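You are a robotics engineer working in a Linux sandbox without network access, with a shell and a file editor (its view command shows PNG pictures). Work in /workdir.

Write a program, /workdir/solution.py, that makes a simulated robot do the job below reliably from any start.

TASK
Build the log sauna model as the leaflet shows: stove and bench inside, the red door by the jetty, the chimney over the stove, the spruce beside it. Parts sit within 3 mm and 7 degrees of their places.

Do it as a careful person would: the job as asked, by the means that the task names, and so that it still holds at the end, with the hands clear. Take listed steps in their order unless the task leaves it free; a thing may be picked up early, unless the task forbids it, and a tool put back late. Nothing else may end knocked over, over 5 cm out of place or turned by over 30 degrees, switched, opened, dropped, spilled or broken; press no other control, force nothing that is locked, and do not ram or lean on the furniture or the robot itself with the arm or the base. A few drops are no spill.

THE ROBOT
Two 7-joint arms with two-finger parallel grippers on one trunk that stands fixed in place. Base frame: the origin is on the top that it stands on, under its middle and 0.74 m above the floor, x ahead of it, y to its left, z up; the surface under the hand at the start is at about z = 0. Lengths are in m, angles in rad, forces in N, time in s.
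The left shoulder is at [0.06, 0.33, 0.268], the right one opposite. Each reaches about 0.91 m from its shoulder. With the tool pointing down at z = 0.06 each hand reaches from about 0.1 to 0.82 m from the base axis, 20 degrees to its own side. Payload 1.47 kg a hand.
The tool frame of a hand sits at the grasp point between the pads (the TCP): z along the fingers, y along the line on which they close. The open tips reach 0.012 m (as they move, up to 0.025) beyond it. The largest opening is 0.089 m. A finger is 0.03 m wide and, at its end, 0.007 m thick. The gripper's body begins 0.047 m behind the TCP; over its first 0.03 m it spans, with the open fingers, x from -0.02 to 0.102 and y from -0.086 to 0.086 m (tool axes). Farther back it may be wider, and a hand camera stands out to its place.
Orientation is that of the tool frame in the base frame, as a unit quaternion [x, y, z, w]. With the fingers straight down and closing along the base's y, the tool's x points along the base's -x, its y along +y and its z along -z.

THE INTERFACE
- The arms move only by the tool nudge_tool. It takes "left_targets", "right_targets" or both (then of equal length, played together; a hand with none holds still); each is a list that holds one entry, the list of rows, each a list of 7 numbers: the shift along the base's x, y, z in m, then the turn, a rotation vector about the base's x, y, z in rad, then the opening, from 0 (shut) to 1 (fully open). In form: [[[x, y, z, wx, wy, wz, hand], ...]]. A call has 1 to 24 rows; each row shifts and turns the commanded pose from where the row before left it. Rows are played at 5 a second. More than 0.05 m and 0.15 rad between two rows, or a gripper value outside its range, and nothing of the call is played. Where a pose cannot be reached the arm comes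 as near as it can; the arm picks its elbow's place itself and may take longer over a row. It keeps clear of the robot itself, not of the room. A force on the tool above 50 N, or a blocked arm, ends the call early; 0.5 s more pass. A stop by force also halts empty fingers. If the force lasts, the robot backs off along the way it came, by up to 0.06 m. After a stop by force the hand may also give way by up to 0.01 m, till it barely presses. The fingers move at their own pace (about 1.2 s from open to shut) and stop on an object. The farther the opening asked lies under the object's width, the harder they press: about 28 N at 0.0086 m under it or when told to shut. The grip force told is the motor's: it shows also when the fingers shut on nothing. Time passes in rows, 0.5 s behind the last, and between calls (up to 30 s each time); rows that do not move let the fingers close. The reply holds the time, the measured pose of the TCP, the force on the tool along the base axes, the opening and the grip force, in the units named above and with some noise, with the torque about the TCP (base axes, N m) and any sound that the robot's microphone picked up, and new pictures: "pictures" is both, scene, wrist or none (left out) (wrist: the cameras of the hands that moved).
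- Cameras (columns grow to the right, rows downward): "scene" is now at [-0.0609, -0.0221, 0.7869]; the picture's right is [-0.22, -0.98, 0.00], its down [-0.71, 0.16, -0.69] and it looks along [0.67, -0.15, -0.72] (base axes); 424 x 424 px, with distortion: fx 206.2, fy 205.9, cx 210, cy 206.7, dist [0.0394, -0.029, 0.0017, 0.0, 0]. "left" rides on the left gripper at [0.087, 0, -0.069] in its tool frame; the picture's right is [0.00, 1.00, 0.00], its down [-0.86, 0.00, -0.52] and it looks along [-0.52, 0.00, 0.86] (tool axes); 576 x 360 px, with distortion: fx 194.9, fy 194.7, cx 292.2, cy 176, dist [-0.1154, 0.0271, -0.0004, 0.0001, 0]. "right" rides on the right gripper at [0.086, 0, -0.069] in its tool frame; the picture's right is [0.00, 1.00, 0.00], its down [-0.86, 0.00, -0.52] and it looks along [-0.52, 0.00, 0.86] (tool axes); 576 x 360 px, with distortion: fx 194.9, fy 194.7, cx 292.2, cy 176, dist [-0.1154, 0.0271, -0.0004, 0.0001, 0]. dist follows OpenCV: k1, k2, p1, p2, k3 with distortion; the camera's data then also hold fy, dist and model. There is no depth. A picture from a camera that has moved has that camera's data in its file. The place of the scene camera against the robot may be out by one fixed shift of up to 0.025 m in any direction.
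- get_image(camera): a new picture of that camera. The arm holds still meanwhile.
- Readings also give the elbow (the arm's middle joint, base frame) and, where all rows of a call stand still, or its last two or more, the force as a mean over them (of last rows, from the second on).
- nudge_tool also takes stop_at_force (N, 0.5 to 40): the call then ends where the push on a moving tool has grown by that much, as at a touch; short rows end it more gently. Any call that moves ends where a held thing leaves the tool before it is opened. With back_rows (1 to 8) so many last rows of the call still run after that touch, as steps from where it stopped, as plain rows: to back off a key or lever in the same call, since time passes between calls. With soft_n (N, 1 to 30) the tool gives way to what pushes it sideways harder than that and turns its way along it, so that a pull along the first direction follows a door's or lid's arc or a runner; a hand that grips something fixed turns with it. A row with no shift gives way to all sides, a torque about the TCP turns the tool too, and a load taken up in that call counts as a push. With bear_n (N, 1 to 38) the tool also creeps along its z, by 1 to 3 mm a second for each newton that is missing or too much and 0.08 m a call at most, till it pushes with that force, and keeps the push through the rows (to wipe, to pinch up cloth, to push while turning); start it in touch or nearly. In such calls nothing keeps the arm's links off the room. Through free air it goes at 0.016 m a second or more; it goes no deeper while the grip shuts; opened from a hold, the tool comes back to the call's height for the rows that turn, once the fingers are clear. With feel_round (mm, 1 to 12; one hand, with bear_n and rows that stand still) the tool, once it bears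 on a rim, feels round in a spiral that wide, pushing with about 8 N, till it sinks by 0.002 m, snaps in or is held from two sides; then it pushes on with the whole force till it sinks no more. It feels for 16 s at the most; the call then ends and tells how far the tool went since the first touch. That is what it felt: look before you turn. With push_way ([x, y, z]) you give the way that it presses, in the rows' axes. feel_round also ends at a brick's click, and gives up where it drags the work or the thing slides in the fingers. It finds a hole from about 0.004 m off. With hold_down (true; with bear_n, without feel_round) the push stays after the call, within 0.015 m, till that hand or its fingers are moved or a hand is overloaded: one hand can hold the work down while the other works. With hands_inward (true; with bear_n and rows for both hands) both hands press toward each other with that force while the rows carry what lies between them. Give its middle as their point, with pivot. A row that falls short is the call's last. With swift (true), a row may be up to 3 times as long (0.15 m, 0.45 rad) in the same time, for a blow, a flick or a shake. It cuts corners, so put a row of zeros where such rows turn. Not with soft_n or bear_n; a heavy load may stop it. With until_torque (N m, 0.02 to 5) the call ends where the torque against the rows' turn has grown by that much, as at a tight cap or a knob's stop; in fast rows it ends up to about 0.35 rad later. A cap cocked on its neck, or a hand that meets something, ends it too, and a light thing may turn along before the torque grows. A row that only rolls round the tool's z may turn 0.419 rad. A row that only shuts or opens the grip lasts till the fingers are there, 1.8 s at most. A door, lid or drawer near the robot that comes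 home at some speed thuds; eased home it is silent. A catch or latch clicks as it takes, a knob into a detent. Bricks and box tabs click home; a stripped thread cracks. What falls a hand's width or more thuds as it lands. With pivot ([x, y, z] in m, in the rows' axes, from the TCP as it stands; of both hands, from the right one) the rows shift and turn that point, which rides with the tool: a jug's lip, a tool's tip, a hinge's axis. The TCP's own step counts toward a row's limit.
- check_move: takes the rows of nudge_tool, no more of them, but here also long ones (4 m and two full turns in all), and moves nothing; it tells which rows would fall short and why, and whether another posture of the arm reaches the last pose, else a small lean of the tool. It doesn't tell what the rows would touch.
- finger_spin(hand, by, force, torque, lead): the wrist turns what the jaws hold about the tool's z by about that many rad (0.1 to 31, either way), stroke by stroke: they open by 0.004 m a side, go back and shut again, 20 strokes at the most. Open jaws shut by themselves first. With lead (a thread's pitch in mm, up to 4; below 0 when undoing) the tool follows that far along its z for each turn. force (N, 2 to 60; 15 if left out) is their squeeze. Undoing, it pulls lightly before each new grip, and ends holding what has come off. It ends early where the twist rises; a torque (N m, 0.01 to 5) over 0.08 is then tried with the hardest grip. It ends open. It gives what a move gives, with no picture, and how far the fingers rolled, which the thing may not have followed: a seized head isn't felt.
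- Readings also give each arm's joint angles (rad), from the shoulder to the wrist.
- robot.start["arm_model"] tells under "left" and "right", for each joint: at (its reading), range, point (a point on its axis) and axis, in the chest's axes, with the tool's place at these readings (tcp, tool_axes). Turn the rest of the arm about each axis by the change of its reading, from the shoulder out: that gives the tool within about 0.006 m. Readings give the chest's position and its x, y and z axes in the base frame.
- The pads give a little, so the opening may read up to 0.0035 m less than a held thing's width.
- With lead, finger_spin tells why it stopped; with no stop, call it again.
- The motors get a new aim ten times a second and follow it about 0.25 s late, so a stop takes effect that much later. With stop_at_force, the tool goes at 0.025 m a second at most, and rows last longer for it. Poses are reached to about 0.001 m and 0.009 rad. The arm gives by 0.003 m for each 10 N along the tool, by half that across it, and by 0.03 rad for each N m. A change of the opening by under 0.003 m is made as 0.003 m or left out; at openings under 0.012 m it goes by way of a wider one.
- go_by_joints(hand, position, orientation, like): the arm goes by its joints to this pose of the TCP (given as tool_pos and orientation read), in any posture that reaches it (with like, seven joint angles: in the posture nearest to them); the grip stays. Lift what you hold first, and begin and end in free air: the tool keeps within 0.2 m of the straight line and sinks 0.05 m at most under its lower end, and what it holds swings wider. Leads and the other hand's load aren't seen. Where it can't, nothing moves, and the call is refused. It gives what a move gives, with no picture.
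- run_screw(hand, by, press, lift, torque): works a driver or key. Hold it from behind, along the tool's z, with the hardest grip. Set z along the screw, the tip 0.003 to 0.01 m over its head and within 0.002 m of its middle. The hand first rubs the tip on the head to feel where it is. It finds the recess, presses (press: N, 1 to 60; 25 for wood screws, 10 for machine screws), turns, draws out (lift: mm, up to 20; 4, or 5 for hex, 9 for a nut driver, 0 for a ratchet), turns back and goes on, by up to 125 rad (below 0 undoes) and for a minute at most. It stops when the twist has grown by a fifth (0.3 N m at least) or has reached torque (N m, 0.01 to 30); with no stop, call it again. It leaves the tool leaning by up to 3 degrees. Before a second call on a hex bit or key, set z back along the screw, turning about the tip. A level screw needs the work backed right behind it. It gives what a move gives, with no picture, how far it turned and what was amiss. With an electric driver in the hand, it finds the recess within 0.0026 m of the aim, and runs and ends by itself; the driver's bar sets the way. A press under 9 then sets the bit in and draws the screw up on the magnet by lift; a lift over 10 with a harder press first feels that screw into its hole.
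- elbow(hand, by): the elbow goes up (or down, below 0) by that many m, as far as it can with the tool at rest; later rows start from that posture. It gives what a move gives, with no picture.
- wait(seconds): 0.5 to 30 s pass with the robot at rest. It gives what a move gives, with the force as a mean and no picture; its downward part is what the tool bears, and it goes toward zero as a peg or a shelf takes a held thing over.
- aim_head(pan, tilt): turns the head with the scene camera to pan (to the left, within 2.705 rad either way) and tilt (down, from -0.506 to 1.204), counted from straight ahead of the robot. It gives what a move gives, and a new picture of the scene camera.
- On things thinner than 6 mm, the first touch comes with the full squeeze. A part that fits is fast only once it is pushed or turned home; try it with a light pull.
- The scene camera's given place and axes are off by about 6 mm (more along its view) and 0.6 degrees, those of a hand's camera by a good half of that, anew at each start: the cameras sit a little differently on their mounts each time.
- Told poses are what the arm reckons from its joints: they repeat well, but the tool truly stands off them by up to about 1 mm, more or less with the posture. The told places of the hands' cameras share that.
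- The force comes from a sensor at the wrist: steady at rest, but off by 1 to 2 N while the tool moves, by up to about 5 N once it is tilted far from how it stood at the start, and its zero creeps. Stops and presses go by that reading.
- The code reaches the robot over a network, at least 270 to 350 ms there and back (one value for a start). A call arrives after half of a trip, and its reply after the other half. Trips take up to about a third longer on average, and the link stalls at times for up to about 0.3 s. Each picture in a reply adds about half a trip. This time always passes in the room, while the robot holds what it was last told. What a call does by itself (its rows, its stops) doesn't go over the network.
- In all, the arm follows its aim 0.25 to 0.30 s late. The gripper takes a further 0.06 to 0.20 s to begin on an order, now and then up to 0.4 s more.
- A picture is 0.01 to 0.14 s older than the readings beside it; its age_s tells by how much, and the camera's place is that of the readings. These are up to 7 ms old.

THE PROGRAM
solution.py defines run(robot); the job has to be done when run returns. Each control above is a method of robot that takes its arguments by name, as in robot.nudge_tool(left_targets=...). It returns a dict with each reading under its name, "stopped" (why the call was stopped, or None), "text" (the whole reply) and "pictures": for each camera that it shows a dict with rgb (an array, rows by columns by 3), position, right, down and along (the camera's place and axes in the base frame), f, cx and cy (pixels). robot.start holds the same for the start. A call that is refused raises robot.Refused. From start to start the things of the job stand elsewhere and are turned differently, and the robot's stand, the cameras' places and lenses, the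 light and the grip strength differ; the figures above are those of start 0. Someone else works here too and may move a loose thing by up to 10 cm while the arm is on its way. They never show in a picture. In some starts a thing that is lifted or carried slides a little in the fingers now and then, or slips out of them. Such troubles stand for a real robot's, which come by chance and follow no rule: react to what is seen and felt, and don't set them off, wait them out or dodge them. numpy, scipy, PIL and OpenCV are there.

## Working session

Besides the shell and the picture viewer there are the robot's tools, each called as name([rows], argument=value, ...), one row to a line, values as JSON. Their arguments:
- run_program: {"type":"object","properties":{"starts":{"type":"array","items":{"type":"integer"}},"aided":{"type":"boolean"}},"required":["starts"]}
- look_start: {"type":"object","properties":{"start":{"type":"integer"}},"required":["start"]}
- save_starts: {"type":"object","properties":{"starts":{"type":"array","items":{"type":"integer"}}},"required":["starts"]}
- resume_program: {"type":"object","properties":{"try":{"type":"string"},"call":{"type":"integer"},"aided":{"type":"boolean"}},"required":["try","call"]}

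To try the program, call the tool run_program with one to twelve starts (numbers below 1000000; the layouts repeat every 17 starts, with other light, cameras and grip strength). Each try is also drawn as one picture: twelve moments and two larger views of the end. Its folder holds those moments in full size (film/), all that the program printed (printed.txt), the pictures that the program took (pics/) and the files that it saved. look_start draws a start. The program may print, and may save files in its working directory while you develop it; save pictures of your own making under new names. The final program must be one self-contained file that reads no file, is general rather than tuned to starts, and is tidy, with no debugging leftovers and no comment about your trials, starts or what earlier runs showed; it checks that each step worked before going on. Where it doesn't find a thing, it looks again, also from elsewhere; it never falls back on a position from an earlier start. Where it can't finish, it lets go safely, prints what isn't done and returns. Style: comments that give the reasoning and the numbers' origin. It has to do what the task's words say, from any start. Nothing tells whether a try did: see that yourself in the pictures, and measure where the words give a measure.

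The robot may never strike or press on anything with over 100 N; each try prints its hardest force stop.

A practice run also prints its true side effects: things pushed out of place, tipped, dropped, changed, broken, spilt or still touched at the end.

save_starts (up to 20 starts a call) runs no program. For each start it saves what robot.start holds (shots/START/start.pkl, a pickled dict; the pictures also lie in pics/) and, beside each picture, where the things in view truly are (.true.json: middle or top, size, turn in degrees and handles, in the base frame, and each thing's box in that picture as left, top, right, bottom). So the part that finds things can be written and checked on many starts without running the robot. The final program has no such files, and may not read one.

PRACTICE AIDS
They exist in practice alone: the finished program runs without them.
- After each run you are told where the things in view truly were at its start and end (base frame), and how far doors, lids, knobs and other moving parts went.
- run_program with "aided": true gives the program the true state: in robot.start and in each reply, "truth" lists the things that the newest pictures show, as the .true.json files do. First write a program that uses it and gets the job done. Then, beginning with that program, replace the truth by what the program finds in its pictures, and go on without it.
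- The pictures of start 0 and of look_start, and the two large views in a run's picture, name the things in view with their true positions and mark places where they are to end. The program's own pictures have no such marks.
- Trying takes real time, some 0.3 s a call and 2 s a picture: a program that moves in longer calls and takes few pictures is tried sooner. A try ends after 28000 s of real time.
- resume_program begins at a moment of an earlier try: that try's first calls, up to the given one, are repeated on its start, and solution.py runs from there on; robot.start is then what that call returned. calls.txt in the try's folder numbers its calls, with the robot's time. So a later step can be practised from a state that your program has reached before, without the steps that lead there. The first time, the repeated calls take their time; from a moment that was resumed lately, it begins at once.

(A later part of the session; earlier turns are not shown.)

```bash
cd /workdir && cat src/30_reach.py src/60_arm.py
```

```text
# ---------------------------------------------------------------------------
# Reach and room
# ---------------------------------------------------------------------------

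def link_points(spacing, rollers, collar, top=1.0):
    """Points on the hull of rollers (x, z, from y, to y, radius) and a collar (x, z, radius), up to a height."""
    corners = [(u, y, w) for x, z, y0, y1, radius in rollers for u, w in circle(radius, 12, x, z) for y in (y0, y1)]
    corners += [(collar[0], *p) for p in circle(collar[2], 12, 0, collar[1])]
    points = Shape([Solid(corners, "white")]).skin(spacing * MM)
    return points[points[:, 2] < top].astype(np.float32)


# The links' hulls (mm, from pictures; x along the link, y along its hinge), each after the numbers of the
# joints that give its origin, its x and its y. The upper arm bulges to the left and the forearm to the right.
LINKS = ((0, 2, 1, link_points(13, [(0, 0, 40, 100, 50), (105, 0, -45, 100, 50)], (195, 0, 48), top=0.01)),
         (0, 2, 3, link_points(16, [(293, -52, 0, 70, 46)], (195, 0, 48), top=-0.01)),
         (3, 4, 3, link_points(16, [(0, 0, -90, 0, 45), (110, 77, -90, 30, 42)], (200, 77, 42), top=0.03)),
         (4, 4, 5, link_points(28, [(0, 0, -90, 70, 44)], (-142, 0, 42))),
         (5, 6, 5, link_points(28, [(0, 0, -45, 70, 44), (0, 76, -42, 42, 44)], (97, 76, 44))))


class Chain:
    """One arm's kinematics, from the model that the robot gives of itself."""

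    def __init__(self, start, side):
        model = start["arm_model"][side]
        chest = pose(start["chest position"], np.transpose(start["chest axes"]))
        self.at = np.array(model["at"])
        self.points = apply(chest, model["point"])
        self.axes = unit(np.array(model["axis"]) @ chest[:3, :3].T)
        self.tool = chest @ pose(model["tcp"], Rotation.from_matrix(np.transpose(model["tool_axes"])).as_matrix())
        self.shoulder = self.points[0]
        self.sense = np.sign(self.axes[0, 2])       # the left arm counts its odd joints the other way
        # Plans stay off the joints' ends, where the arm swings its elbow down to go on,
        # and off the straight elbow (0.4 rad), where it cannot follow a row.
        self.low, self.high = np.array(model["range"]).T + [[0.3], [-0.3]]
        self.low[3] = 0.6
        self.margin = 8 * MM        # the links touch things 4 mm before their hulls here do

    def forward(self, joints):
        """Tool poses, and each joint's point and axis, for a stack of postures."""
        rotation, shift, points, axes = np.eye(3)[None], np.zeros((len(joints), 3)), [], []
        for point, axis, angle in zip(self.points, self.axes, (joints - self.at).T[..., None, None]):
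            points.append(rotation @ point + shift)
            axes.append(np.broadcast_to(rotation @ axis, shift.shape))
            cross = np.cross(np.eye(3), axis)
            rotation = rotation @ (np.eye(3) + np.sin(angle) * cross + (1 - np.cos(angle)) * (cross @ cross))
            shift = points[-1] - rotation @ point
        return pose(shift, rotation) @ self.tool, np.stack(points, 1), np.stack(axes, 1)

    def solve(self, tools, seed=None):
        """Postures with the elbow up (the third joint stays as in the seed) and whether they reach the poses."""
        joints = self.rough_postures(tools) if seed is None else np.array(seed, float)
        busy = np.arange(len(tools))
        for _ in range(25):
            reached, points, axes = self.forward(joints[busy])
            error = twist_between(reached, tools[busy]) * [1, 1, 1, 0.3, 0.3, 0.3]
            jacobian = np.concatenate([np.cross(axes, reached[:, None, :3, 3] - points), 0.3 * axes], 2)
            jacobian[:, 2] = 0
            damped = jacobian.transpose(0, 2, 1) @ jacobian + 1e-4 * np.eye(6)
            step = (jacobian @ np.linalg.solve(damped, error[..., None]))[..., 0]
            joints[busy] += step / np.maximum(1, np.abs(step).max(1, keepdims=True) / 0.5)
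            joints[:, 3] = np.maximum(joints[:, 3], 0.5)
            busy = busy[length(error) > 0.5 * MM]
            if not len(busy):
                break
        joints[:, 6] = (joints[:, 6] + np.pi) % (2 * np.pi) - np.pi
        reaches = ((joints > self.low) & (joints < self.high)).all(1)
        reaches[busy] = False
        return joints, reaches

    def rough_postures(self, tools):
        """A half-bent arm that faces each pose's wrist, with the hand rolled to suit."""
        way = apply(tools, [[0, 0, -0.25]])[:, 0] - self.shoulder
        joints = np.tile([0, 0.3, 0, 1.6, 0, 1.2, 0], (len(tools), 1))
        heading = np.arctan2(way[:, 1], way[:, 0])
        # Turned to the right, the shoulder's bulge would face the leaflet: there the third joint takes a share.
        share = 0.7 * np.clip(heading + 0.15, -1, 0)
        joints[:, 0], joints[:, 2] = self.sense * (heading - share), self.sense * share
        roll = Rotation.from_matrix((inverse(self.forward(joints)[0]) @ tools)[:, :3, :3]).as_quat()
        joints[:, 6] = self.sense * 2 * np.arctan(roll[:, 2] / (roll[:, 3] + 1e-12))
        return joints

    def skin(self, joints):
        """Points on the arm's links, for a stack of postures."""
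        _, points, axes = self.forward(joints)
        frames = ((points[:, origin], self.sense * axes[:, along], axes[:, hinge], link) for origin, along, hinge, link in LINKS)
        return np.concatenate([apply(pose(origin, np.stack([x, y, np.cross(x, y)], -1)).astype(np.float32), link)
                               for origin, x, y, link in frames], 1)


class Relief:
    """A height map of the table and what stands on it, with cells of 1 mm. A pose that is free
    in such a map can also be reached from straight above, which is how the hands come and go."""

    def __init__(self, things, area=((0.1, 0.85), (-1.2, 1.0)), floor=0.0):
        self.corner, self.floor = np.array(area)[:, 0], floor
        self.height = np.full(np.rint(np.ptp(area, axis=1) / MM).astype(int), floor, np.float32)
        self.widened = {0: self.height}
        for thing in things:
            self.add(thing)

    def add(self, thing):
        self.widened = {0: self.height}
        for solid in thing.shape.solids:
            self.add_solid(solid, thing.pose)

    def add_solid(self, solid, place):
        (i0, i1), (j0, j1) = ((cells.min(), cells.max() + 1) for cells in self.cells(apply(place, solid.corners)))
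        x, y = np.ogrid[i0:i1, j0:j1]
        x, y = x * MM + self.corner[0], y * MM + self.corner[1]
        top, bottom = np.inf, -np.inf
        for a, b, c, d in solid.planes @ inverse(place):
            z = -(a * x + b * y + d) / (c + 1e-12)
            top, bottom = (np.minimum(top, z), bottom) if c + 1e-12 > 0 else (top, np.maximum(bottom, z))
        window = self.height[i0:i1, j0:j1]
        np.maximum(window, np.where(top >= bottom, top, self.floor), out=window, casting="unsafe")

    def cells(self, points):
        return [((points[..., k] - corner) / MM + 0.5).clip(0, size - 1).astype(int)
                for k, (corner, size) in enumerate(zip(self.corner.tolist(), self.height.shape))]

    def under(self, points, margin=0):
        """The greatest height within so many mm of each point."""
        if margin not in self.widened:
            disc = cv2.getStructuringElement(cv2.MORPH_ELLIPSE if margin < 8 else cv2.MORPH_RECT, (2 * margin + 1,) * 2)
            self.widened[margin] = cv2.dilate(self.height, disc)
        i, j = self.cells(points)
        return self.widened[margin].ravel()[i * self.height.shape[1] + j]

    def headroom(self, points, margin):
        """For each set of points, how far it could sink with that margin to the sides."""
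        return (points[..., 2] - self.under(points, margin)).min(-1)

    def let_down(self, shape, place, pivot):
        """The pose in which a thing comes to rest if its weight acts at the pivot: it may lean on a tray's edge."""
        for _ in range(3):
            points = apply(place, shape.skin(4 * MM))
            centre = apply(place, shape.middle) + pivot
            lifts = np.c_[np.ones(len(points)), (points - centre)[:, :2]]
            lift, slope_x, slope_y = linprog([1, 0, 0], -lifts, points[:, 2] - self.under(points),
                                             bounds=[(None, None), (-0.15, 0.15), (-0.15, 0.15)]).x
            place = twisted(pose(centre), [0, 0, lift, slope_y, -slope_x, 0]) @ pose(-centre) @ place
        return place

    def arm_headroom(self, chain, joints):
        return self.headroom(chain.skin(joints), 7) - chain.margin


# ---------------------------------------------------------------------------
# Moving an arm
# ---------------------------------------------------------------------------

TRAVEL_HEIGHT = 0.085   # above the tallest loose part, wherever someone may have put it

# For either arm: the hand high up and far out to its own side, and the shoulder's bulge away from the leaflet.
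PARKED = np.array([[0.0, -0.05, -1.0, 1.77, 0.0, 1.44, 0.0]])


class Arm:
    def __init__(self, robot, side):
        self.robot, self.side = robot, side
        self.chain = Chain(robot.start, side)
        self.camera = Camera(robot.start["pictures"][side])
        self.offset = np.zeros(6)       # from the told tool pose to the one that the last picture implies
        self.asked_opening = FULL_OPENING
        self.load = None                # the Thing in the fingers; its pose is then in the tool's frame
        self.parked = self.calibrated = False
        self.read(robot.start)

    def read(self, reply):
        self.told = pose(reply[self.side + "_tool_pos"],
                         Rotation.from_quat(reply[self.side + "_orientation"]).as_matrix())
        self.joints = np.array(reply[self.side + "_joint angles"])
        self.opening = reply[self.side + "_opening"]
        self.force = np.array(reply[self.side + "_force"])

    @property
    def pose(self):
        return twisted(self.told, self.offset)

    @property
    def reluctance(self):
        """The cost of waking this arm: the other one has to be parked for it."""
        return 1.5 * self.parked + 1.5 * (not self.calibrated)

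    @property
    def empty(self):
        """Whether fingers that are told to shut have met each other. No part is thinner than 8 mm."""
        return self.opening < 3 * MM

    def call(self, control, **arguments):
        try:
            reply = getattr(self.robot, control)(**arguments)
        except self.robot.Refused as refusal:
            raise Trouble(f"the robot refused a move: {refusal}") from refusal
        self.read(reply)
        if "blocked" in (reply["stopped"] or ""):
            self.chain.margin += 5 * MM
            raise Trouble(reply["stopped"])
        if self.load and self.empty:
            raise Trouble(f"the {self.load.kind.name} has slipped out of the fingers")
        return reply

    def play(self, twists, **options):
        rows = [[*map(float, twist), min(1.0, self.asked_opening / FULL_OPENING)] for twist in twists]
        return self.call("nudge_tool", **{self.side + "_targets": [rows]}, **options)

    def slide(self, *goals, step=0.025, touch=None):
        """Go in straight lines. With touch (N) stop where the tool meets something, and tell if it did."""
        rows = []
        for twist in twist_between(np.array([self.pose, *goals[:-1]]), np.array(goals)):
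            count = int(max(length(twist[:3]) / step, length(twist[3:]) / 0.1)) + 1
            rows += [twist / count] * count
        # A last row at rest lets the arm catch up with its aim before it is read.
        rows.append(np.zeros(6))
        for first in range(0, len(rows), 24):
            stopped = self.play(rows[first:first + 24], **({"stop_at_force": touch} if touch else {}))["stopped"]
            if stopped and not touch:
                raise Trouble(stopped)
            if stopped:
                return True
        return False

    def rise(self, height):
        self.slide(shifted(self.pose, height * UP), step=0.01 if height < 0.06 else 0.025)

    def approach(self, goal, stops, way=UP, beyond=0.0):
        """Come to the goal (or so far beyond it) from that way, till a light touch. The course is set right at each
        of the stops, since the arm misses by up to a millimetre. Tell how far short of the goal the tool ends."""
        for distance in (*stops, -beyond):
            # A stop takes effect 0.25 s late, and each mm more presses with 2 N: so the last stretch goes slowly.
            if self.slide(shifted(goal, distance * way), step=(5 if distance > 0 else 2.5) * MM, touch=4):
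                break
        return (self.pose - goal)[:3, 3] @ way

    def open_to(self, opening):
        opening = float(np.clip(opening, 0, FULL_OPENING))
        if opening != self.asked_opening:
            self.asked_opening = opening
            self.play([np.zeros(6)])

    def open_for_looking(self):
        if not self.load:
            self.open_to(FULL_OPENING)

    def look(self):
        picture = self.play([np.zeros(6)], pictures="wrist")["pictures"][self.side]
        view = View(self.camera, picture, self.opening)
        self.offset = twist_between(self.told, view.tool)
        return view

    def outline(self):
        """Points on the hand and on what it holds, in the tool's frame."""
        points = np.vstack(hand_points(self.opening))
        return np.vstack([points, apply(self.load.pose, self.load.shape.skin(8 * MM))]) if self.load else points

    def way_to(self, goal, relief, like=None):
        """The lowest clear way by the joints, as its two ends and its postures. The ends may lie above
        the tool and the goal. All round 20 mm are kept, since the robot's own path differs a little."""
        (planned,), (reached,) = self.chain.solve(goal[None], like)
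        start_room, goal_room = relief.arm_headroom(self.chain, np.array([self.joints, planned]))
        for level in np.arange(TRAVEL_HEIGHT + 0.025, 0.45, 0.025) if reached and goal_room > -5 * MM else ():
            ends = np.array([self.pose, goal])
            ends[:, 2, 3] = np.maximum(ends[:, 2, 3], level)
            joints, reaches = self.chain.solve(ends, [self.joints, planned])
            way = np.linspace(*joints, 40)
            hand = apply(self.chain.forward(way)[0], self.outline())
            if (reaches[1] and relief.arm_headroom(self.chain, way).min() > min(start_room, 0) - 5 * MM
                    and relief.headroom(hand, 20).min() > 20 * MM and hand[..., 2].min() > TRAVEL_HEIGHT):
                return ends, way
        raise Trouble("there is no clear way for the arm")

    def travel(self, goal, relief, like=None):
        """Rise, go by the joints and come down."""
        (above_start, above_goal), way = self.way_to(goal, relief, like)
        self.parked = False
        if above_start[2, 3] > self.pose[2, 3]:
            self.rise(above_start[2, 3] - self.pose[2, 3])
        tools = self.chain.forward(way)[0]
        bulge = length(tools[:, :3, 3] - np.linspace(*tools[[0, -1], :3, 3], len(tools))).max()
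        # With a load, or where the direct way swings wide, go_by_joints would pick a way of its own: rows do not.
        by_rows = self.load or bulge > 0.13
        if by_rows:
            distances, angles = gap(tools[:-1], tools[1:])
            count = min(int(np.maximum(distances / 0.035, angles / 0.09).sum()) + 1, len(tools) - 1)
            self.slide(*tools[np.linspace(0, len(tools) - 1, count + 1).astype(int)[1:-1]], above_goal, step=0.045)
        # Rows leave the elbow wherever it has drifted.
        if not by_rows or np.abs(self.joints - way[-1]).max() > 0.1:
            stopped = self.call("go_by_joints", hand=self.side, position=above_goal[:3, 3].tolist(), like=way[-1].tolist(),
                                orientation=Rotation.from_matrix(above_goal[:3, :3]).as_quat().tolist())["stopped"]
            if stopped:
                raise Trouble(stopped)
        if above_goal[2, 3] > goal[2, 3] and self.slide(goal, step=0.01, touch=8):
            raise Trouble("the hand met something on its way down")

    def park(self, relief):
        if not self.parked:
            self.travel(self.chain.forward(PARKED)[0][0], relief, PARKED)
            self.parked = True
```

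```bash
cd /workdir && cat src/45_fit.py src/70_workshop.py
```

```text
# ---------------------------------------------------------------------------
# Exact poses from edges
# ---------------------------------------------------------------------------

class Thing:
    """Something on the table, or in a hand: its pose is then in that hand's tool frame."""

    def __init__(self, kind, place, held=False):
        self.kind, self.pose, self.held = kind, place, held
        self.support = 0.0      # how well the pictures speak for this pose
        self.examined = 0       # how often close pictures from three sides have been taken of it
        self.redness = 0.0      # of a log's middle

    @property
    def shape(self):
        return self.kind.shape

    @property
    def middle(self):
        return apply(self.pose, self.shape.middle)

    def frame(self, view):
        """From the frame that the pose is given in to the camera's."""
        return inverse(view.pose) @ view.tool if self.held else inverse(view.pose)

    def seen_from(self, view):
        return self.frame(view) @ self.pose


def unhidden(view, points, things):
    """Which of the points (camera frame) are in the picture and behind neither the hand nor these things."""
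    seen = view.read(view.open_pixels, view.camera.project(points))
    for thing in things:
        if seen.any():
            back = inverse(thing.seen_from(view))
            seen[seen] = ~thing.shape.hides(apply(back, points[seen]), back[:3, 3])
    return seen


def facing(edges, eye):
    """Which edge points show from the eye (or from a stack of eyes), if nothing stands in front of them."""
    front1, front2 = (eye @ normal.T > (edges.point * normal).sum(1) for normal in (edges.n1, edges.n2))
    return edges.sharp & (front1 | front2) | edges.convex & (front1 != front2)


def visible_edges(view, thing, others):
    """Numbers of the thing's edge points that should show in the picture."""
    edges, place = thing.shape.edges, thing.seen_from(view)
    chosen = np.flatnonzero(facing(edges, inverse(place)[:3, 3]))
    points = apply(place, edges.point[chosen] + 0.15 * MM * edges.outward[chosen])
    return chosen[unhidden(view, points, [thing] + [other for other in others if other is not thing])]


def nearest_edges(view, pixels, normals, reach):
    """How far along each normal the picture has an edge (the strongest near one), and a weight for it."""
    steps = np.arange(-reach - 1, reach + 1.01, 0.25)
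    profile = 0
    for aside in (-1, 0, 1):
        where = pixels[:, None] + steps[:, None] * normals[:, None] + aside * (normals[:, None, ::-1] * [1, -1])
        profile = profile + cv2.remap(view.rgb, where.astype(np.float32), None, cv2.INTER_CUBIC) / 3
    slope, steps = length(profile[:, 6:] - profile[:, :-6]), steps[4:-4]
    before, here, after = slope[:, :-2], slope[:, 1:-1], slope[:, 2:]
    merit = here * ((here >= after) & (here > before)) * np.exp(-(steps / reach) ** 2)
    best = np.arange(len(merit)), merit.argmax(1)
    between = 0.125 * (before - after)[best] / np.minimum((before - 2 * here + after)[best], -1e-6)
    # Grain and noise make slopes of up to about 6 grey levels.
    weight = np.clip((here[best] - 6) / 25, 0, 1) * (merit[best] > 0)
    return steps[best[1]] + np.clip(between, -0.25, 0.25), weight


def refine(doubts, views, others=(), camera=None, reaches=(4, 3, 2, 1.5, 1.5)):
    """Move things till their edges lie on those of the pictures (Gauss-Newton, from wide to narrow).

    doubts maps each thing to how far its present pose may be out (a twist's six standard deviations;
    None holds it fast). With camera, that camera's place on its mount is fitted too.
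    Returns, for each thing, the share of its visible edges that the pictures bear out."""
    things = list(doubts)
    start = [thing.pose for thing in things]
    # The mount is stated to be off by a few mm and tenths of a degree.
    spread = [np.full(6, 1e-7) if d is None else d for d in doubts.values()] + [[5 * MM] * 3 + [0.01] * 3]
    stiffness = 1 / np.concatenate(spread) ** 2
    others = things + [other for other in others if other not in doubts]
    for count, reach in enumerate(reaches):
        if count in (0, len(reaches) - 2):
            pairs = [(k, view, visible_edges(view, thing, others)) for k, thing in enumerate(things) for view in views]
        away = [twist_between(before, thing.pose) for before, thing in zip(start, things)]
        away.append(twist_between(np.eye(4), camera.correction) if camera else np.zeros(6))
        normal, right = np.diag(stiffness), -stiffness * np.concatenate(away)
        agreed, shown = np.zeros(len(things)), np.zeros(len(things))
        for k, view, chosen in pairs:
            if len(chosen) < 5:
                continue
            thing, project = things[k], view.camera.project
            place = thing.seen_from(view)
            points = apply(place, thing.shape.edges.point[chosen])
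            pixels = project(points)
            gradient = (project(points[:, None] + 1e-5 * np.eye(3)) - pixels[:, None]) / 1e-5
            tangents = np.einsum("ni,nij->nj", thing.shape.edges.along[chosen] @ place[:3, :3].T, gradient)
            normals = unit(tangents[:, ::-1] * [1, -1])
            offset, weight = nearest_edges(view, pixels, normals, reach)
            agreed[k] += (np.minimum(3 * weight, 1) * (np.abs(offset) < 1)).sum()
            shown[k] += len(chosen)
            # Points nearer than 2 pixels to each other tell no more than one would.
            weight *= np.minimum(length(tangents) * thing.shape.spacing / 2, 1) / (1 + (3 * offset / reach) ** 2)
            pull = np.einsum("nij,nj->ni", gradient, normals)
            turned = thing.frame(view)[:3, :3]
            jacobian = np.c_[pull @ turned, np.cross(points - place[:3, 3], pull) @ turned,
                             -pull, np.cross(pull, points)]
            jacobian[:, 6:] *= view.camera is camera
            unknowns = np.r_[6 * k:6 * k + 6, -6:0]
            normal[np.ix_(unknowns, unknowns)] += jacobian.T @ (jacobian * weight[:, None])
            right[unknowns] += jacobian.T @ (offset * weight)
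        *steps, mount_step = np.linalg.solve(normal, right).reshape(-1, 6)
        for thing, step in zip(things, steps):
            thing.pose = twisted(thing.pose, step)
        if camera:
            camera.correction = camera.correction @ twisted(np.eye(4), mount_step)
    return dict(zip(things, agreed / np.maximum(shown, 1)))


def best_fit(thing, starts, doubts, views, others=(), handicaps=0.0):
    """Fit a thing from several poses, since an edge is easily taken for its neighbour. The fit that
    is borne out best, less its handicap, is kept; its share of edges borne out is returned."""
    fits, others = [Thing(thing.kind, start, thing.held) for start in starts], [t for t in others if t is not thing]
    agreed = np.array([refine({fit: doubts}, views, others, reaches=(2.5, 2, 1.5, 1.5))[fit] for fit in fits])
    best = np.argmax(agreed - handicaps)
    thing.pose = fits[best].pose
    return agreed[best]


def edge_match(thing, places, views):
    """How near the pictures' edges would lie to the thing's own in each of these poses (up to 1)."""
    edges = thing.shape.edges
    some = np.linspace(0, len(edges.point) - 1, 150 if edges.sharp.mean() > 0.5 else 300).astype(int)
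    edges = SimpleNamespace(**{name: column[some] for name, column in vars(edges).items()})
    total, count = 0, 1e-9
    for view in views:
        seen = thing.frame(view) @ places
        pixels, onward = (view.camera.project(apply(seen, edges.point + step * edges.along).astype(np.float32))
                          for step in (0, MM))
        shown = facing(edges, inverse(seen)[:, :3, 3]) & view.read(view.open_pixels, pixels)
        layer = np.rint(np.arctan2(*(onward - pixels).T[::-1]).T * 8 / np.pi).astype(int) % 8
        total, count = total + (view.read(view.edge_nearness, pixels, layer) * shown).sum(1) / 255, count + shown.sum(1)
    return total / count


def doubt(across, up, lean, yaw):
    """Standard deviations of a pose, in mm and degrees."""
    return np.array([across * MM, across * MM, up * MM, lean * DEG, lean * DEG, yaw * DEG])


# ---------------------------------------------------------------------------
# What lies where, and the looking that keeps this true
# ---------------------------------------------------------------------------

STEPS = building_steps()
KIT = [kind for kind, _ in STEPS]
LOGS = (DOOR_LOG, LONG_LOG)         # alike but for the red patch
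MOVED_AT_MOST = 0.13                # someone may move a thing by 0.1 m
SURE_SUPPORT = 0.4                  # true poses get more than this in close pictures


def obstacle(solid):
    return Thing(Kind("obstacle", Shape([solid])), np.eye(4))


def redness(log, views):
    """From 1 where the pictures show a door's patch on the log to -1 where they show wood there."""
    door, votes = Thing(DOOR_LOG, log.pose), [0.0] * 5
    for view in views:
        patch = np.isin(painted(view, door), np.flatnonzero(door.shape.colours == "red")) & view.open_pixels
        votes.extend((view.likeness("red") - view.likeness("wood"))[patch])
    return np.mean(votes)


class Workshop:
    def __init__(self, robot):
        self.arms = self.right, self.left = Arm(robot, "right"), Arm(robot, "left")
        self.plinth = None
        self.leaflet = None
        self.fixtures = []      # the table, the leaflet and the trays
        self.loose = []
        self.built = []         # these have .step, their number in STEPS, and .seat, their pose on the plinth
        self.unseen = []        # obstacles that stand for what has not been looked at
        self.sweeps = 0
        self.troubles = 0       # met in the present step; the more, the more choices are left to chance
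        self.surveyed = self.stock_taken = False

    @property
    def things(self):
        return self.fixtures + [self.plinth] * (self.plinth is not None) + self.built + self.loose

    def relief(self, *without):
        return Relief([thing for thing in self.things + self.unseen if thing not in without], floor=-0.02)

    def search(self, views, *without):
        """A search in these pictures that knows all the other things that they may show."""
        return Search(views, [thing for thing in self.things if thing not in without and any(
            length(thing.middle - view.pose[:3, 3]) < thing.shape.radius + 0.4 for view in views)])

    def go(self, arm, goal):
        """Take an arm to a pose, with the other one out of its way."""
        relief = self.relief()
        for other in self.arms:
            if other is not arm:
                other.park(relief)
        arm.travel(goal, relief)

    def look_down(self, arm, x, y, z, pitch):
        """A wide picture from about there, or from as near to it as the arm gets with ease."""
        way = np.array([x, y]) - arm.chain.shoulder[:2]
        nearer, higher = (grid.ravel() for grid in np.meshgrid(np.arange(6) * 0.04, (0, 0.04, 0.08)))
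        spots = arm.chain.shoulder[:2] + np.outer(min(length(way), 0.68) - nearer, unit(way))
        tools = hand_pose(np.c_[spots, z + higher], np.arctan2(way[1], way[0]) / 2, pitch)
        arm.open_for_looking()
        self.go(arm, tools[np.argmin(posture_costs(arm.chain, tools, self.relief()) + (nearer + higher) / 0.015)])
        view = arm.look()
        if arm.camera.white is None:
            arm.camera.balance(view)
        return view

    def look_at(self, point, distance, earlier=(), arm=None):
        """A picture of a point from about that far beyond the fingers, from another side than the earlier ones."""
        relief, choices = self.relief(), []
        yaw, lean, extra = (grid.ravel() for grid in np.meshgrid(np.arange(16) * np.pi / 8, (0, 0.3, 0.6, 0.9),
                                                                 (0, 0.03, 0.06, 0.1, 0.16, 0.25)))
        for viewer in [arm] if arm else self.arms:
            outward = unit((point - viewer.chain.shoulder) * [1, 1, 0])
            tools = (pose(point, turn(*np.outer(np.cross(outward, UP), lean))) @ hand_pose(np.zeros(3), yaw)
                     @ pose(np.outer(distance + extra, -Z) - 0.025 * X))
            eyes = (tools @ CAMERA_MOUNT)[:, :3, 3]
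            costs = posture_costs(viewer.chain, tools, relief) + extra / 0.04 + viewer.reluctance
            costs += np.random.default_rng(self.troubles).uniform(0, self.troubles, len(costs))
            for view in earlier:
                costs += 6 * np.exp(-(length(unit(eyes - point) - unit(view.pose[:3, 3] - point)) / 0.5) ** 2)
            sight = np.linspace(eyes, point + 0.04 * unit(eyes - point), 30, axis=1)
            costs[relief.headroom(sight, 4) < 0] += 5
            outline = np.vstack([viewer.outline(), *hand_points(FULL_OPENING)])
            costs[relief.headroom(apply(tools, outline), 12) < 0.025] = np.inf
            choices.append((costs.min(), viewer, tools[costs.argmin()]))
        cost, arm, tool = min(choices, key=lambda choice: choice[0])
        if np.isinf(cost):
            raise Trouble("no place to look from")
        if len(choices) > 1:
            self.calibrate(arm)
        arm.open_for_looking()
        self.go(arm, tool)
        return arm.look()

    def calibrate(self, arm):
        """Find how the camera sits on the hand, from pictures of the plinth taken from three sides and
        from afar. That the plinth lies flat on the table fixes the rest."""
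        if arm.calibrated:
            return
        views = [self.look_down(arm, 0.52, self.plinth.middle[1] + 0.6 * arm.chain.shoulder[1], 0.33, 0.15)]
        for _ in range(3):
            views.append(self.look_at(self.plinth.middle, 0.13, views[1:], arm))
        model = self.model()
        for reaches in ((12, 10, 8, 6, 4), (4, 3, 3, 2, 2, 1.5, 1.5)):
            agreed = refine({model: doubt(10, 0.001, 0.01, 3)}, views, self.fixtures + self.loose, arm.camera, reaches)
        arm.calibrated = agreed[model] > 0.5
        if not arm.calibrated:
            arm.camera.correction = np.eye(4)
            self.find_plinth()
            raise Trouble("the plinth was not where it had been seen")
        self.move_plinth(model.pose)

    def model(self):
        """The plinth with what is built on it, as one thing."""
        solids = [Solid(apply(part.seat, solid.corners) / MM, solid.colour)
                  for part in self.built for solid in part.shape.solids]
        return Thing(Kind("model", Shape(PLINTH.shape.solids + solids, 3 * MM)) if solids else PLINTH, self.plinth.pose)

    def move_plinth(self, place):
        self.plinth.pose = place
        for part in self.built:
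            part.pose = place @ part.seat

    def find_plinth(self):
        kind, views = self.model().kind if self.built else PLINTH, []
        holding = [arm for arm in self.arms if arm.load]
        for y in (-0.15, -0.42, -0.7, 0.15, 0.45):
            arm = holding[0] if holding else self.right if y < 0 else self.left
            views.append(self.look_down(arm, 0.52, y, 0.33, 0.15))
            found = Search(views).find([kind], ((0.35, 0.7), (-0.8, 0.6)), 0.3) if len(views) > 1 else []
            if found:
                self.plinth = Thing(PLINTH, found[0].pose)
                return self.move_plinth(found[0].pose)
        raise Trouble("the plinth is not to be seen")

    def sweep(self):
        """Overlapping pictures of the work area, each time from other places."""
        views, shift = [], (0.0, 0.06, -0.03, 0.03)[self.sweeps % 4]
        for k, y in enumerate(self.plinth.middle[1] + shift + np.arange(-0.5, 0.45, 0.115), self.sweeps):
            arm = self.right if y < 0.17 else self.left
            self.calibrate(arm)
            # In turn straight down on the far row, and back toward the leaflet's foot.
            views.append(self.look_down(arm, *((0.45, y, 0.19, 0.0) if k % 2 else (0.56, y, 0.21, 0.4))))
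        self.sweeps += 1
        return views

    def survey(self):
        """Find the plinth, then the large things, then the parts."""
        # Till they have been seen: a leaflet anywhere in front of the robot, and parts all over the table.
        any_leaflet = obstacle(prism([(160, 0), (160, 265), (195, 265), (350, 0)], -750, 450, "white", axis=1))
        self.unseen = [any_leaflet, obstacle(box(300, 800, -1100, 900, 0, 90, "white"))]
        self.find_plinth()
        views, y = self.sweep(), self.plinth.middle[1]
        search = Search(views, [self.plinth] + self.built)
        table = search.find_table(self.plinth.middle)
        leaflet = search.find([LEAFLET], ((0.15, 0.35), (y - 0.35, y + 0.25)))
        self.leaflet = leaflet[0] if leaflet else None
        trays = search.find([NARROW_TRAY], ((0.42, 0.65), (y, y + 0.45))) + search.find([WIDE_TRAY], ((0.42, 0.65), (y - 0.5, y)))
        self.fixtures, self.loose = [table] + leaflet + trays, []
        # Other things stand beyond the work area.
        self.unseen = [any_leaflet] * (not leaflet) + [obstacle(box(100, 850, y / MM + 560, 1000, 0, 150, "white"))]
        self.find_missing(views)
        self.surveyed, self.stock_taken = True, False

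    def find_leaflet(self):
        middle = self.leaflet.middle
        views = [self.look_down(self.right, 0.47, middle[1] + aside, 0.22, 0.0) for aside in (0.15, -0.05)]
        found = self.search(views, self.leaflet).find([LEAFLET], around(middle, MOVED_AT_MOST))
        if not found:
            self.surveyed = False
            raise Trouble("the leaflet is not where it should be")
        self.leaflet.pose = found[0].pose

    def missing(self):
        """The kinds of the parts whose places are not known; all logs for the side walls count as long ones."""
        kinds = [LONG_LOG if kind in LOGS else kind for kind in KIT]
        for part in self.loose + self.built + [arm.load for arm in self.arms if arm.load]:
            kinds.remove(LONG_LOG if part.kind in LOGS else part.kind)
        return kinds

    def find_missing(self, views):
        y = self.plinth.middle[1]
        search, area = self.search(views), ((0.27, 0.77), (y - 0.6, y + 0.5))
        # Large things first: a piece of a long log looks like a short one, and the roof's shadow like the stove.
        for group, least in (([ROOF], LEAST_SUPPORT), ([LONG_LOG], 0.5), ([LONG_LOG, GABLE, SHORT_LOG, BENCH], LEAST_SUPPORT),
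                             ([SPRUCE], LEAST_SUPPORT), ([CHIMNEY], LEAST_SUPPORT), ([STOVE], LEAST_SUPPORT)):
            for part in search.find([kind for kind in self.missing() if kind in group], area, least):
                self.note(part, search.nearest_views(part))

    def tell_doors(self):
        """The reddest of the loose logs are the door's."""
        doors = KIT.count(DOOR_LOG) - sum(part.kind is DOOR_LOG for part in self.built)
        for log in sorted((part for part in self.loose if part.kind in LOGS), key=lambda log: -log.redness):
            log.kind = DOOR_LOG if doors > 0 and log.redness > -0.3 else LONG_LOG
            doors -= log.kind is DOOR_LOG

    def confirm(self, part, views):
        """Fit a loose part to close pictures, and tell whether they bear it out."""
        search, before = self.search(views, part), part.pose
        part.pose = shifted(before, -np.clip(search.afloat(part), -2 * MM, 2 * MM) * UP)
        part.support = search.support(part)
        if part.support < SURE_SUPPORT * part.kind.clarity:
            part.pose = before
            return False
        if part.kind in LOGS:
            part.redness = redness(part, views)
            self.tell_doors()
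        return True

    def examine(self, part, views=()):
        """Settle a doubtful part by close pictures from three sides. If it is not there, look round about."""
        views, middle = list(views), part.middle
        part.examined += 1
        while len(views) < 3:
            views.append(self.look_at(middle, 0.06 + 0.4 * part.shape.radius, views))
        self.confirm(part, views)
        self.loose.remove(part)
        least = (SURE_SUPPORT - 0.1) * part.kind.clarity
        found = self.search(views).find([part.kind], around(middle, 0.025), least)
        best = max([part, *found], key=lambda thing: thing.support)
        if best.support < least:
            return self.find_near(part.kind, middle, views)
        best.examined = part.examined
        self.note(best, views)

    def find_near(self, kind, point, views=()):
        """Look for a part that has been moved from that point, or has fallen there."""
        views = list(views)
        for _ in range(max(2, 3 - len(views))):
            views.append(self.look_at(point, 0.15, views[-2:]))
        for part in self.search(views).find([kind], around(point, MOVED_AT_MOST), (SURE_SUPPORT - 0.15) * kind.clarity):
            self.note(part, views)
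        self.stock_taken = False

    def note(self, part, views):
        self.loose.append(part)
        if part.kind in LOGS:
            part.redness = redness(part, views)
            self.tell_doors()

    def take_stock(self):
        """Look again, also from elsewhere, till every part is known beyond doubt."""
        for sweeps_left in (2, 1, 0):
            for _ in range(2):
                for part in [part for part in self.loose if part.support < GOOD_SUPPORT and not part.examined]:
                    self.examine(part)
            if not (self.missing() and sweeps_left):
                break
            self.find_missing(self.sweep())
        self.stock_taken = True
```

```bash
cd /workdir && cat src/80_job.py
```

```text
# ---------------------------------------------------------------------------
# Building
# ---------------------------------------------------------------------------

SOCKETED = (STOVE, BENCH, SPRUCE, CHIMNEY)      # on a socket's rim these stop 8 mm high
SURE_EDGES = 0.55       # true poses have about 0.9 of their edges borne out in close pictures
MOST_MOVES = 16         # for one step, with all that may go wrong in it


def squared_up(place, grip):
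    """A part's pose in the tool once the jaws have shut: they centre it and turn it to lie flat on them."""
    turned = turn_onto(place[:3, :3] @ grip.tool[:3, 1], Y) @ place[:3, :3]
    pinched = apply(place, grip.tool[:3, 3]) * [1, 0, 1]
    return pose(pinched - turned @ grip.tool[:3, 3], turned)


def present_grip(arm):
    return Grips(tool=inverse(arm.load.pose)[None], width=np.array([arm.load.width]))


def see_load(arm, view):
    """Find how the part sits in the fingers by now. Between flat pads it can
    only slide along them and turn about the line of closing."""
    def fitted(slack, reaches):
        thing = Thing(part.kind, part.pose, held=True)
        doubts = np.array([slack * MM, 0.3 * MM, slack * MM, 0.5 * DEG, 1.5 * slack * DEG, 0.5 * DEG])
        return refine({thing: doubts}, [view], reaches=reaches)[thing], thing.pose

    part = arm.load
    agreed, place = fitted(0.3, (2, 2, 1.5, 1.5))
    agreed_slid, place_slid = fitted(3, (8, 6, 4, 3, 2, 1.5, 1.5))
    print("   load", round(agreed, 2), round(agreed_slid, 2), (twist_between(part.pose, place) * 1000).round(1), (twist_between(part.pose, place_slid) * 1000).round(1), round(arm.opening * 1000, 1))  # DEBUG
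    part.pose = place_slid if agreed_slid > agreed + 0.08 else place
    if max(agreed, agreed_slid) < SURE_EDGES * part.kind.clarity:
        part.astray = True
        raise Trouble(f"the {part.kind.name} sits in the fingers in no way that can be made out")


class Builder(Workshop):
    way_back = None         # while the leaflet stands aside: the poses that lead back to its place

    def hover(self, arm, tool):
        """Go to a pose over this one, with the hand and its load 20 mm above all that stands near."""
        room = self.relief().headroom(apply(tool, arm.outline()), 8)
        self.go(arm, shifted(tool, max(HOVER, 0.02 - room) * UP))

    def reach_for(self, arm, part, tool):
        """Hover over a loose part with the tool (in the part's frame), and see that it is still there."""
        arm.open_to(FULL_OPENING)
        self.hover(arm, part.pose @ tool)
        view = arm.look()
        # What has twice been made out from three sides counts for more than one poor picture.
        if not self.confirm(part, [view]) and part.examined < 2:
            self.examine(part, [view])
            raise Trouble(f"the {part.kind.name} did not show where it had been seen")

    def shut_on(self, arm, grip):
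        """Shut the jaws and tell whether they hold what they should. The pads give by up to 3.5 mm."""
        arm.open_to(0)
        return -4 * MM < arm.opening - grip.width < 2 * MM

    def hold(self, arm, part, place, grip):
        """Note that the arm now holds the part, which was in that pose."""
        part.pose, part.held = squared_up(inverse(arm.pose) @ place, grip), True
        part.width, part.astray, arm.load = grip.width, False, part

    def take(self, move):
        arm, part, grip, kind = move.arm, move.part, move.grip, move.part.kind
        part.pose = part.pose @ move.frame
        self.reach_for(arm, part, grip.tool)
        (cost,), (play,) = room_for_hand(kind, grip[None], part.pose, self.relief(part))
        if part.kind is not kind or np.isinf(cost):
            raise Trouble(f"seen closely, the {kind.name} needs another plan")
        arm.open_to(grip.width + 2 * play)
        if arm.approach(part.pose @ grip.tool, (0.03, 0.015)) > 2 * MM or not self.shut_on(arm, grip):
            arm.open_to(grip.width + 2 * play)
            arm.rise(HOVER)
            self.examine(part)
            raise Trouble(f"the fingers did not get hold of the {kind.name}")
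        self.loose.remove(part)
        self.hold(arm, part, part.pose, grip)
        arm.rise(HOVER)
        see_load(arm, arm.look())

    def drag(self, move):
        """Press on a part with the shut fingers, whose pads hold better than the table does, and slide it."""
        arm, part, tool, way = move.arm, move.part, move.drag.tool, move.drag.way
        self.reach_for(arm, part, tool)
        arm.open_to(0)
        start = part.pose @ tool
        short = arm.approach(start, (0.03, 0.012), beyond=4 * MM)
        if abs(short) < 3 * MM:
            tools = np.array([start, *way[1:] @ tool])
            # 2.5 mm deeper than the first touch makes about 5 N.
            tools[:, 2, 3] = arm.pose[2, 3] - 2.5 * MM
            arm.slide(*tools, step=5 * MM, touch=15)
            part.pose = shifted(arm.pose @ inverse(tool), (2.5 * MM - short) * UP)
        arm.rise(HOVER)
        self.examine(part)

    def hand_over(self, giver, handover):
        part, taker, grip = giver.load, handover.arm, handover.grip
        self.go(giver, handover.place @ inverse(part.pose))
        see_load(giver, giver.look())
        if room_between_hands(present_grip(giver)[0], grip) < 2 * MM:
            raise Trouble(f"the {part.kind.name} has slid too far in the fingers to be handed over")
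        offered = Thing(part.kind, giver.pose @ part.pose)
        hand = Thing(Kind("hand", hand_shape(giver.opening)), giver.pose)
        taker.open_to(grip.width + 2 * HANDOVER_PLAY)
        taker.travel(offered.pose @ grip.tool @ pose(-0.1 * Z), Relief(self.things + [offered, hand], floor=-0.02))
        try:
            taker.slide(offered.pose @ grip.tool @ pose(-0.05 * Z), step=0.01, touch=4)
            # The two arms reckon their places a millimetre or two apart, so the taker looks for itself.
            agreed = refine({offered: doubt(2, 2, 0.5, 0.5)}, [taker.look()], [hand])[offered]
            print("   offered", round(agreed, 2), (twist_between(giver.pose @ part.pose, offered.pose) * 1000).round(1))  # DEBUG
            tool = offered.pose @ grip.tool
            if (agreed < SURE_EDGES * part.kind.clarity or taker.approach(tool, (0.03, 0.015), -tool[:3, 2]) > 2 * MM
                    or not self.shut_on(taker, grip)):
                raise Trouble(f"the {taker.side} hand did not get hold of the {part.kind.name}")
            giver.load = None
            self.hold(taker, part, offered.pose, grip)
        finally:
            leaver, stayer = (giver, taker) if taker.load else (taker, giver)
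            if leaver.asked_opening == 0:
                leaver.open_to(leaver.opening + 2 * HANDOVER_PLAY)
            leaver.slide(leaver.pose @ pose(-0.05 * Z), leaver.pose @ pose(-0.11 * Z), step=0.01)
            leaver.park(Relief(self.things + [Thing(Kind("hand", hand_shape(stayer.opening)), stayer.pose), offered],
                               floor=-0.02))

    def slide_leaflet(self, way):
        """Take the leaflet by its left edge and slide it over the table through these poses."""
        arm, way = self.left, np.array([self.leaflet.pose, *way])
        cost, tool = leaflet_grip(way, self.relief(self.leaflet), arm)
        if np.isinf(cost):
            raise Trouble("the leaflet cannot be got hold of")
        arm.open_to(0.05)
        self.go(arm, way[0] @ tool @ LEAFLET_OFF)
        try:
            if not arm.slide(way[0] @ tool, step=0.01, touch=4):
                arm.open_to(0)
                arm.slide(*way[1:] @ tool, step=0.01, touch=15)
                x, y, _ = (arm.pose @ inverse(tool))[:3, 3]
                self.leaflet.pose = pose([x, y, 0], way[-1, :3, :3])
        finally:
            arm.open_to(0.05)
            arm.slide(arm.pose @ LEAFLET_OFF, step=0.01)
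        self.find_leaflet()

    def set_leaflet_aside(self):
        self.find_leaflet()
        way = way_aside(self.leaflet)
        self.way_back = way[-2::-1]
        self.slide_leaflet(way[1:])

    def put_leaflet_back(self):
        self.find_leaflet()
        self.slide_leaflet(self.way_back)
        distance, angle = gap(self.leaflet.pose, self.way_back[-1])
        print("   leaflet back", round(distance * 1000), round(angle / DEG, 1))  # DEBUG
        if distance < 0.02 and angle < 5 * DEG:
            self.way_back = None

    def see_plinth(self, views):
        """Fit the plinth to close pictures; if it has been moved, look for it."""
        plinth = Thing(PLINTH, self.plinth.pose)
        others = self.fixtures + self.built + self.loose + [arm.load for arm in self.arms if arm.load]
        agreed = refine({plinth: doubt(3, 0.001, 0.01, 1)}, views, others, reaches=(6, 4, 3, 2, 1.5, 1.5))[plinth]
        print("   plinth", round(agreed, 2), (twist_between(self.plinth.pose, plinth.pose) * 1000).round(1))  # DEBUG
        if agreed < SURE_EDGES:
            self.find_plinth()
            raise Trouble("the plinth was not where it had been seen")
        self.move_plinth(plinth.pose)

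    def put(self, arm, place, final):
        """Lower the load into its seat on the plinth (final), or onto a spot from which it will be taken again."""
        part, seat = arm.load, inverse(self.plinth.pose) @ place
        self.hover(arm, place @ inverse(part.pose))
        shorts = []
        # Chamfers lead a part in from about 1.4 mm off. If it stops on a rim, the next tries go round the aim.
        for aside in [(0, 0)] + circle(1.3 * MM, 4) * bool(final):
            view = arm.look()
            see_load(arm, view)
            if final:
                self.see_plinth([view])
                place = self.plinth.pose @ seat
            relief, tool = self.relief(), shifted(place @ inverse(part.pose), (*aside, 0))
            (cost,), (play,) = room_for_hand(part.kind, present_grip(arm), place, relief)
            if np.isinf(cost + posture_costs(arm.chain, tool[None], relief)[0]):
                raise Trouble(f"there is no room for the hand as it holds the {part.kind.name} now")
            short = arm.approach(tool, (0.035, 0.02, 0.016), beyond=(1.5 if final else 3) * MM)
            print("   short", round(short * 1000, 1), (twist_between(tool, arm.pose) * 1000).round(1), arm.force)  # DEBUG
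            # A log that rides on a chamfer stops 2 mm high or more, and not twice at one height.
            sure = short < 1.8 * MM or part.kind in SOCKETED or not final or np.isclose(shorts, short, atol=0.4 * MM).any()
            if sure and short < 4 * MM:
                return self.let_go(arm, play)
            shorts.append(short)
            arm.rise(HOVER - short if short < 0.03 else 0.015)
        part.astray = not final
        raise Trouble(f"the {part.kind.name} does not go down into its place")

    def let_go(self, arm, play):
        """Leave the load where it is, and see that it has stayed there."""
        part, arm.load = arm.load, None
        part.pose, part.held, part.examined = arm.pose @ part.pose, False, 0
        self.loose.append(part)
        arm.open_to(part.width + 2 * play)
        arm.rise(HOVER)
        arm.open_to(FULL_OPENING)
        view = arm.look()
        before = part.pose  # DEBUG
        part.support = refine({part: doubt(2, 0.5, 1, 3)}, [view], self.things)[part]
        print("   let go", round(part.support, 2), (twist_between(before, part.pose) * 1000).round(1))  # DEBUG
        if part.support < 0.7 * part.kind.clarity:
            self.examine(part, [view])

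    def unload(self, arm, goal=None):
        """Go on with a part that a trouble has left in the hand: to the goal if that can be, else to a free spot."""
        part, relief = arm.load, self.relief()
        if arm.empty:
            arm.load = None
            self.find_near(part.kind, arm.pose[:3, 3] * [1, 1, 0])
            self.take_stock()
            return self.inspect()
        places = resting_poses(part.kind, relief, [arm])
        costs = REGRIP_COST + 3 * (places[:, 2, 2] < 0.9)
        if goal is not None and not part.astray:
            places = np.concatenate([places, goal @ part.kind.symmetries])
            costs = np.r_[costs, np.zeros(len(part.kind.symmetries))]
        totals = costs + access_costs(part.kind, present_grip(arm), places, relief, [arm]).ravel()
        if np.isfinite(totals.min()) and not part.astray:
            return self.put(arm, places[totals.argmin()], costs[totals.argmin()] == 0)
        # With no telling how it hangs, it is lowered till it touches.
        spot = apply(places[0], part.shape.middle)
        self.go(arm, hand_pose([*spot[:2], 0.05 + part.shape.radius], 0))
        arm.approach(hand_pose([*spot[:2], 0.02], 0), ())
        self.let_go(arm, 0.015)

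    def seated(self, part, step):
        """Whether the part is in that step's place, well within the task's 3 mm and 7 degrees."""
        kind, seat = STEPS[step]
        middle = pose(kind.shape.middle)
        distances, angles = gap(part.pose @ kind.symmetries @ middle, self.plinth.pose @ seat @ middle)
        return part.kind is kind and ((distances < 2.5 * MM) & (angles < 4 * DEG)).any()

    def steps_left(self):
        """The steps still to do, after counting as built the loose parts that are seen in their places."""
        steps = [step for step in range(len(STEPS)) if all(part.step != step for part in self.built)]
        for step, part in itertools.product(list(steps), self.loose):
            if step in steps and self.seated(part, step):
                part.step, part.seat = step, inverse(self.plinth.pose) @ part.pose
                self.loose.remove(part)
                self.built.append(part)
                steps.remove(step)
        return steps

    def inspect(self):
        """See that the parts put in last are still in their places; those that are not count as loose."""
        views = []
        for _ in range(2):
            views.append(self.look_at(self.plinth.middle + 0.05 * UP, 0.14, views))
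        self.see_plinth(views)
        # Parts further down are locked in by these, or hidden under the roof.
        under_roof = max((part.step for part in self.built if part.kind is ROOF), default=0)
        for part in [part for part in self.built[-3:] if part.step >= under_roof]:
            agreed = refine({part: doubt(2, 1, 1, 3)}, views, self.things)[part]
            print("   inspect", part.kind.name, round(agreed, 2), (twist_between(self.plinth.pose @ part.seat, part.pose) * 1000).round(1))  # DEBUG
            if agreed < SURE_EDGES * part.kind.clarity or not self.seated(part, part.step):
                self.built.remove(part)
                self.loose.append(part)
                self.examine(part)

    def helped_by_leaflet(self, planner, cost):
        """Whether the planner does much better than this cost with the leaflet set aside."""
        if cost < LEAFLET_COST + 4 or not self.leaflet or self.way_back is not None:
            return False
        way = way_aside(self.leaflet)
        if np.isinf(leaflet_grip(way, self.relief(self.leaflet), self.left)[0]):
            return False
        self.leaflet.pose = way[-1]
        cost_aside = planner().cost
        self.leaflet.pose = way[0]
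        return cost_aside + LEAFLET_COST < cost

    def advance(self, step):
        """Make the next move toward that step's end."""
        kind, seat = STEPS[step]
        for arm in self.arms:
            if arm.load:
                return self.unload(arm, self.plinth.pose @ seat if self.troubles % 2 and arm.load.kind is kind else None)
        if not self.surveyed:
            self.survey()
        if not self.stock_taken:
            self.take_stock()
        parts = [part for part in self.loose if part.kind is kind]
        if not parts:
            self.stock_taken = False
            raise Trouble(f"no {kind.name} is to be seen")
        # One that has come to lie on the plinth is in the way, and goes first.
        parts = [part for part in parts if part.middle[2] > LAWN * MM and (
            np.abs(apply(inverse(self.plinth.pose), part.middle)) < PLINTH.shape.high)[:2].all()] or parts
        whim = 0.5 * max(self.troubles - 1, 0)
        for planner in (lambda: plan(parts, self.plinth.pose @ seat, self.relief, self.arms, whim),
                        lambda: plan_drag(parts[0], self.relief(parts[0]), self.arms)):
            move = planner()
            if self.helped_by_leaflet(planner, move.cost):
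                return self.set_leaflet_aside()
            if np.isfinite(move.cost):
                return self.carry_out(move)
        self.examine(parts[0])
        raise Trouble(f"the hands cannot get at the {kind.name}")

    def carry_out(self, move):
        arms = [move.arm] + ([move.handover.arm] if move.handover else [])
        if not all(arm.calibrated for arm in arms):
            return self.calibrate(min(arms, key=lambda arm: arm.calibrated))
        if move.drag:
            return self.drag(move)
        self.take(move)
        if move.handover:
            self.hand_over(move.arm, move.handover)
        self.put(arms[-1], move.place, move.final)

    def build(self):
        """Take the steps in their order, and tell which are left undone."""
        moves, troubles, inspected = [0] * (len(STEPS) + 1), [0] * (len(STEPS) + 1), False
        while self.steps_left() or not inspected:
            step = min(self.steps_left(), default=len(STEPS))
            if moves[step] == MOST_MOVES:
                break
            moves[step] += 1
            self.troubles, inspected = troubles[step], False
            try:
                if step < len(STEPS):
                    self.advance(step)
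                elif self.way_back is not None:
                    self.put_leaflet_back()
                else:
                    self.inspect()
                    inspected = True
            except Trouble as trouble:
                print(f"Trying again, since {trouble}.")
                troubles[step] += 1
                # So much trouble means that things are not where they are thought to be.
                self.surveyed &= troubles[step] % 5 > 0
        return self.steps_left()

    def withdraw(self):
        """Set down whatever is still held, put the leaflet back and take the hands clear."""
        for self.troubles in range(5):
            try:
                for arm in self.arms:
                    if arm.load:
                        self.unload(arm)
                if self.way_back is not None and self.troubles < 2:
                    self.put_leaflet_back()
                for arm in self.arms:
                    arm.park(self.relief())
                return
            except Trouble as trouble:
                print(f"Trying again, since {trouble}.")


def run(robot):
    builder = Builder(robot)
    undone = builder.build()
    builder.withdraw()
    print("Not in place: " + ", ".join(KIT[step].name for step in undone) if undone else "The sauna is built.")
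```

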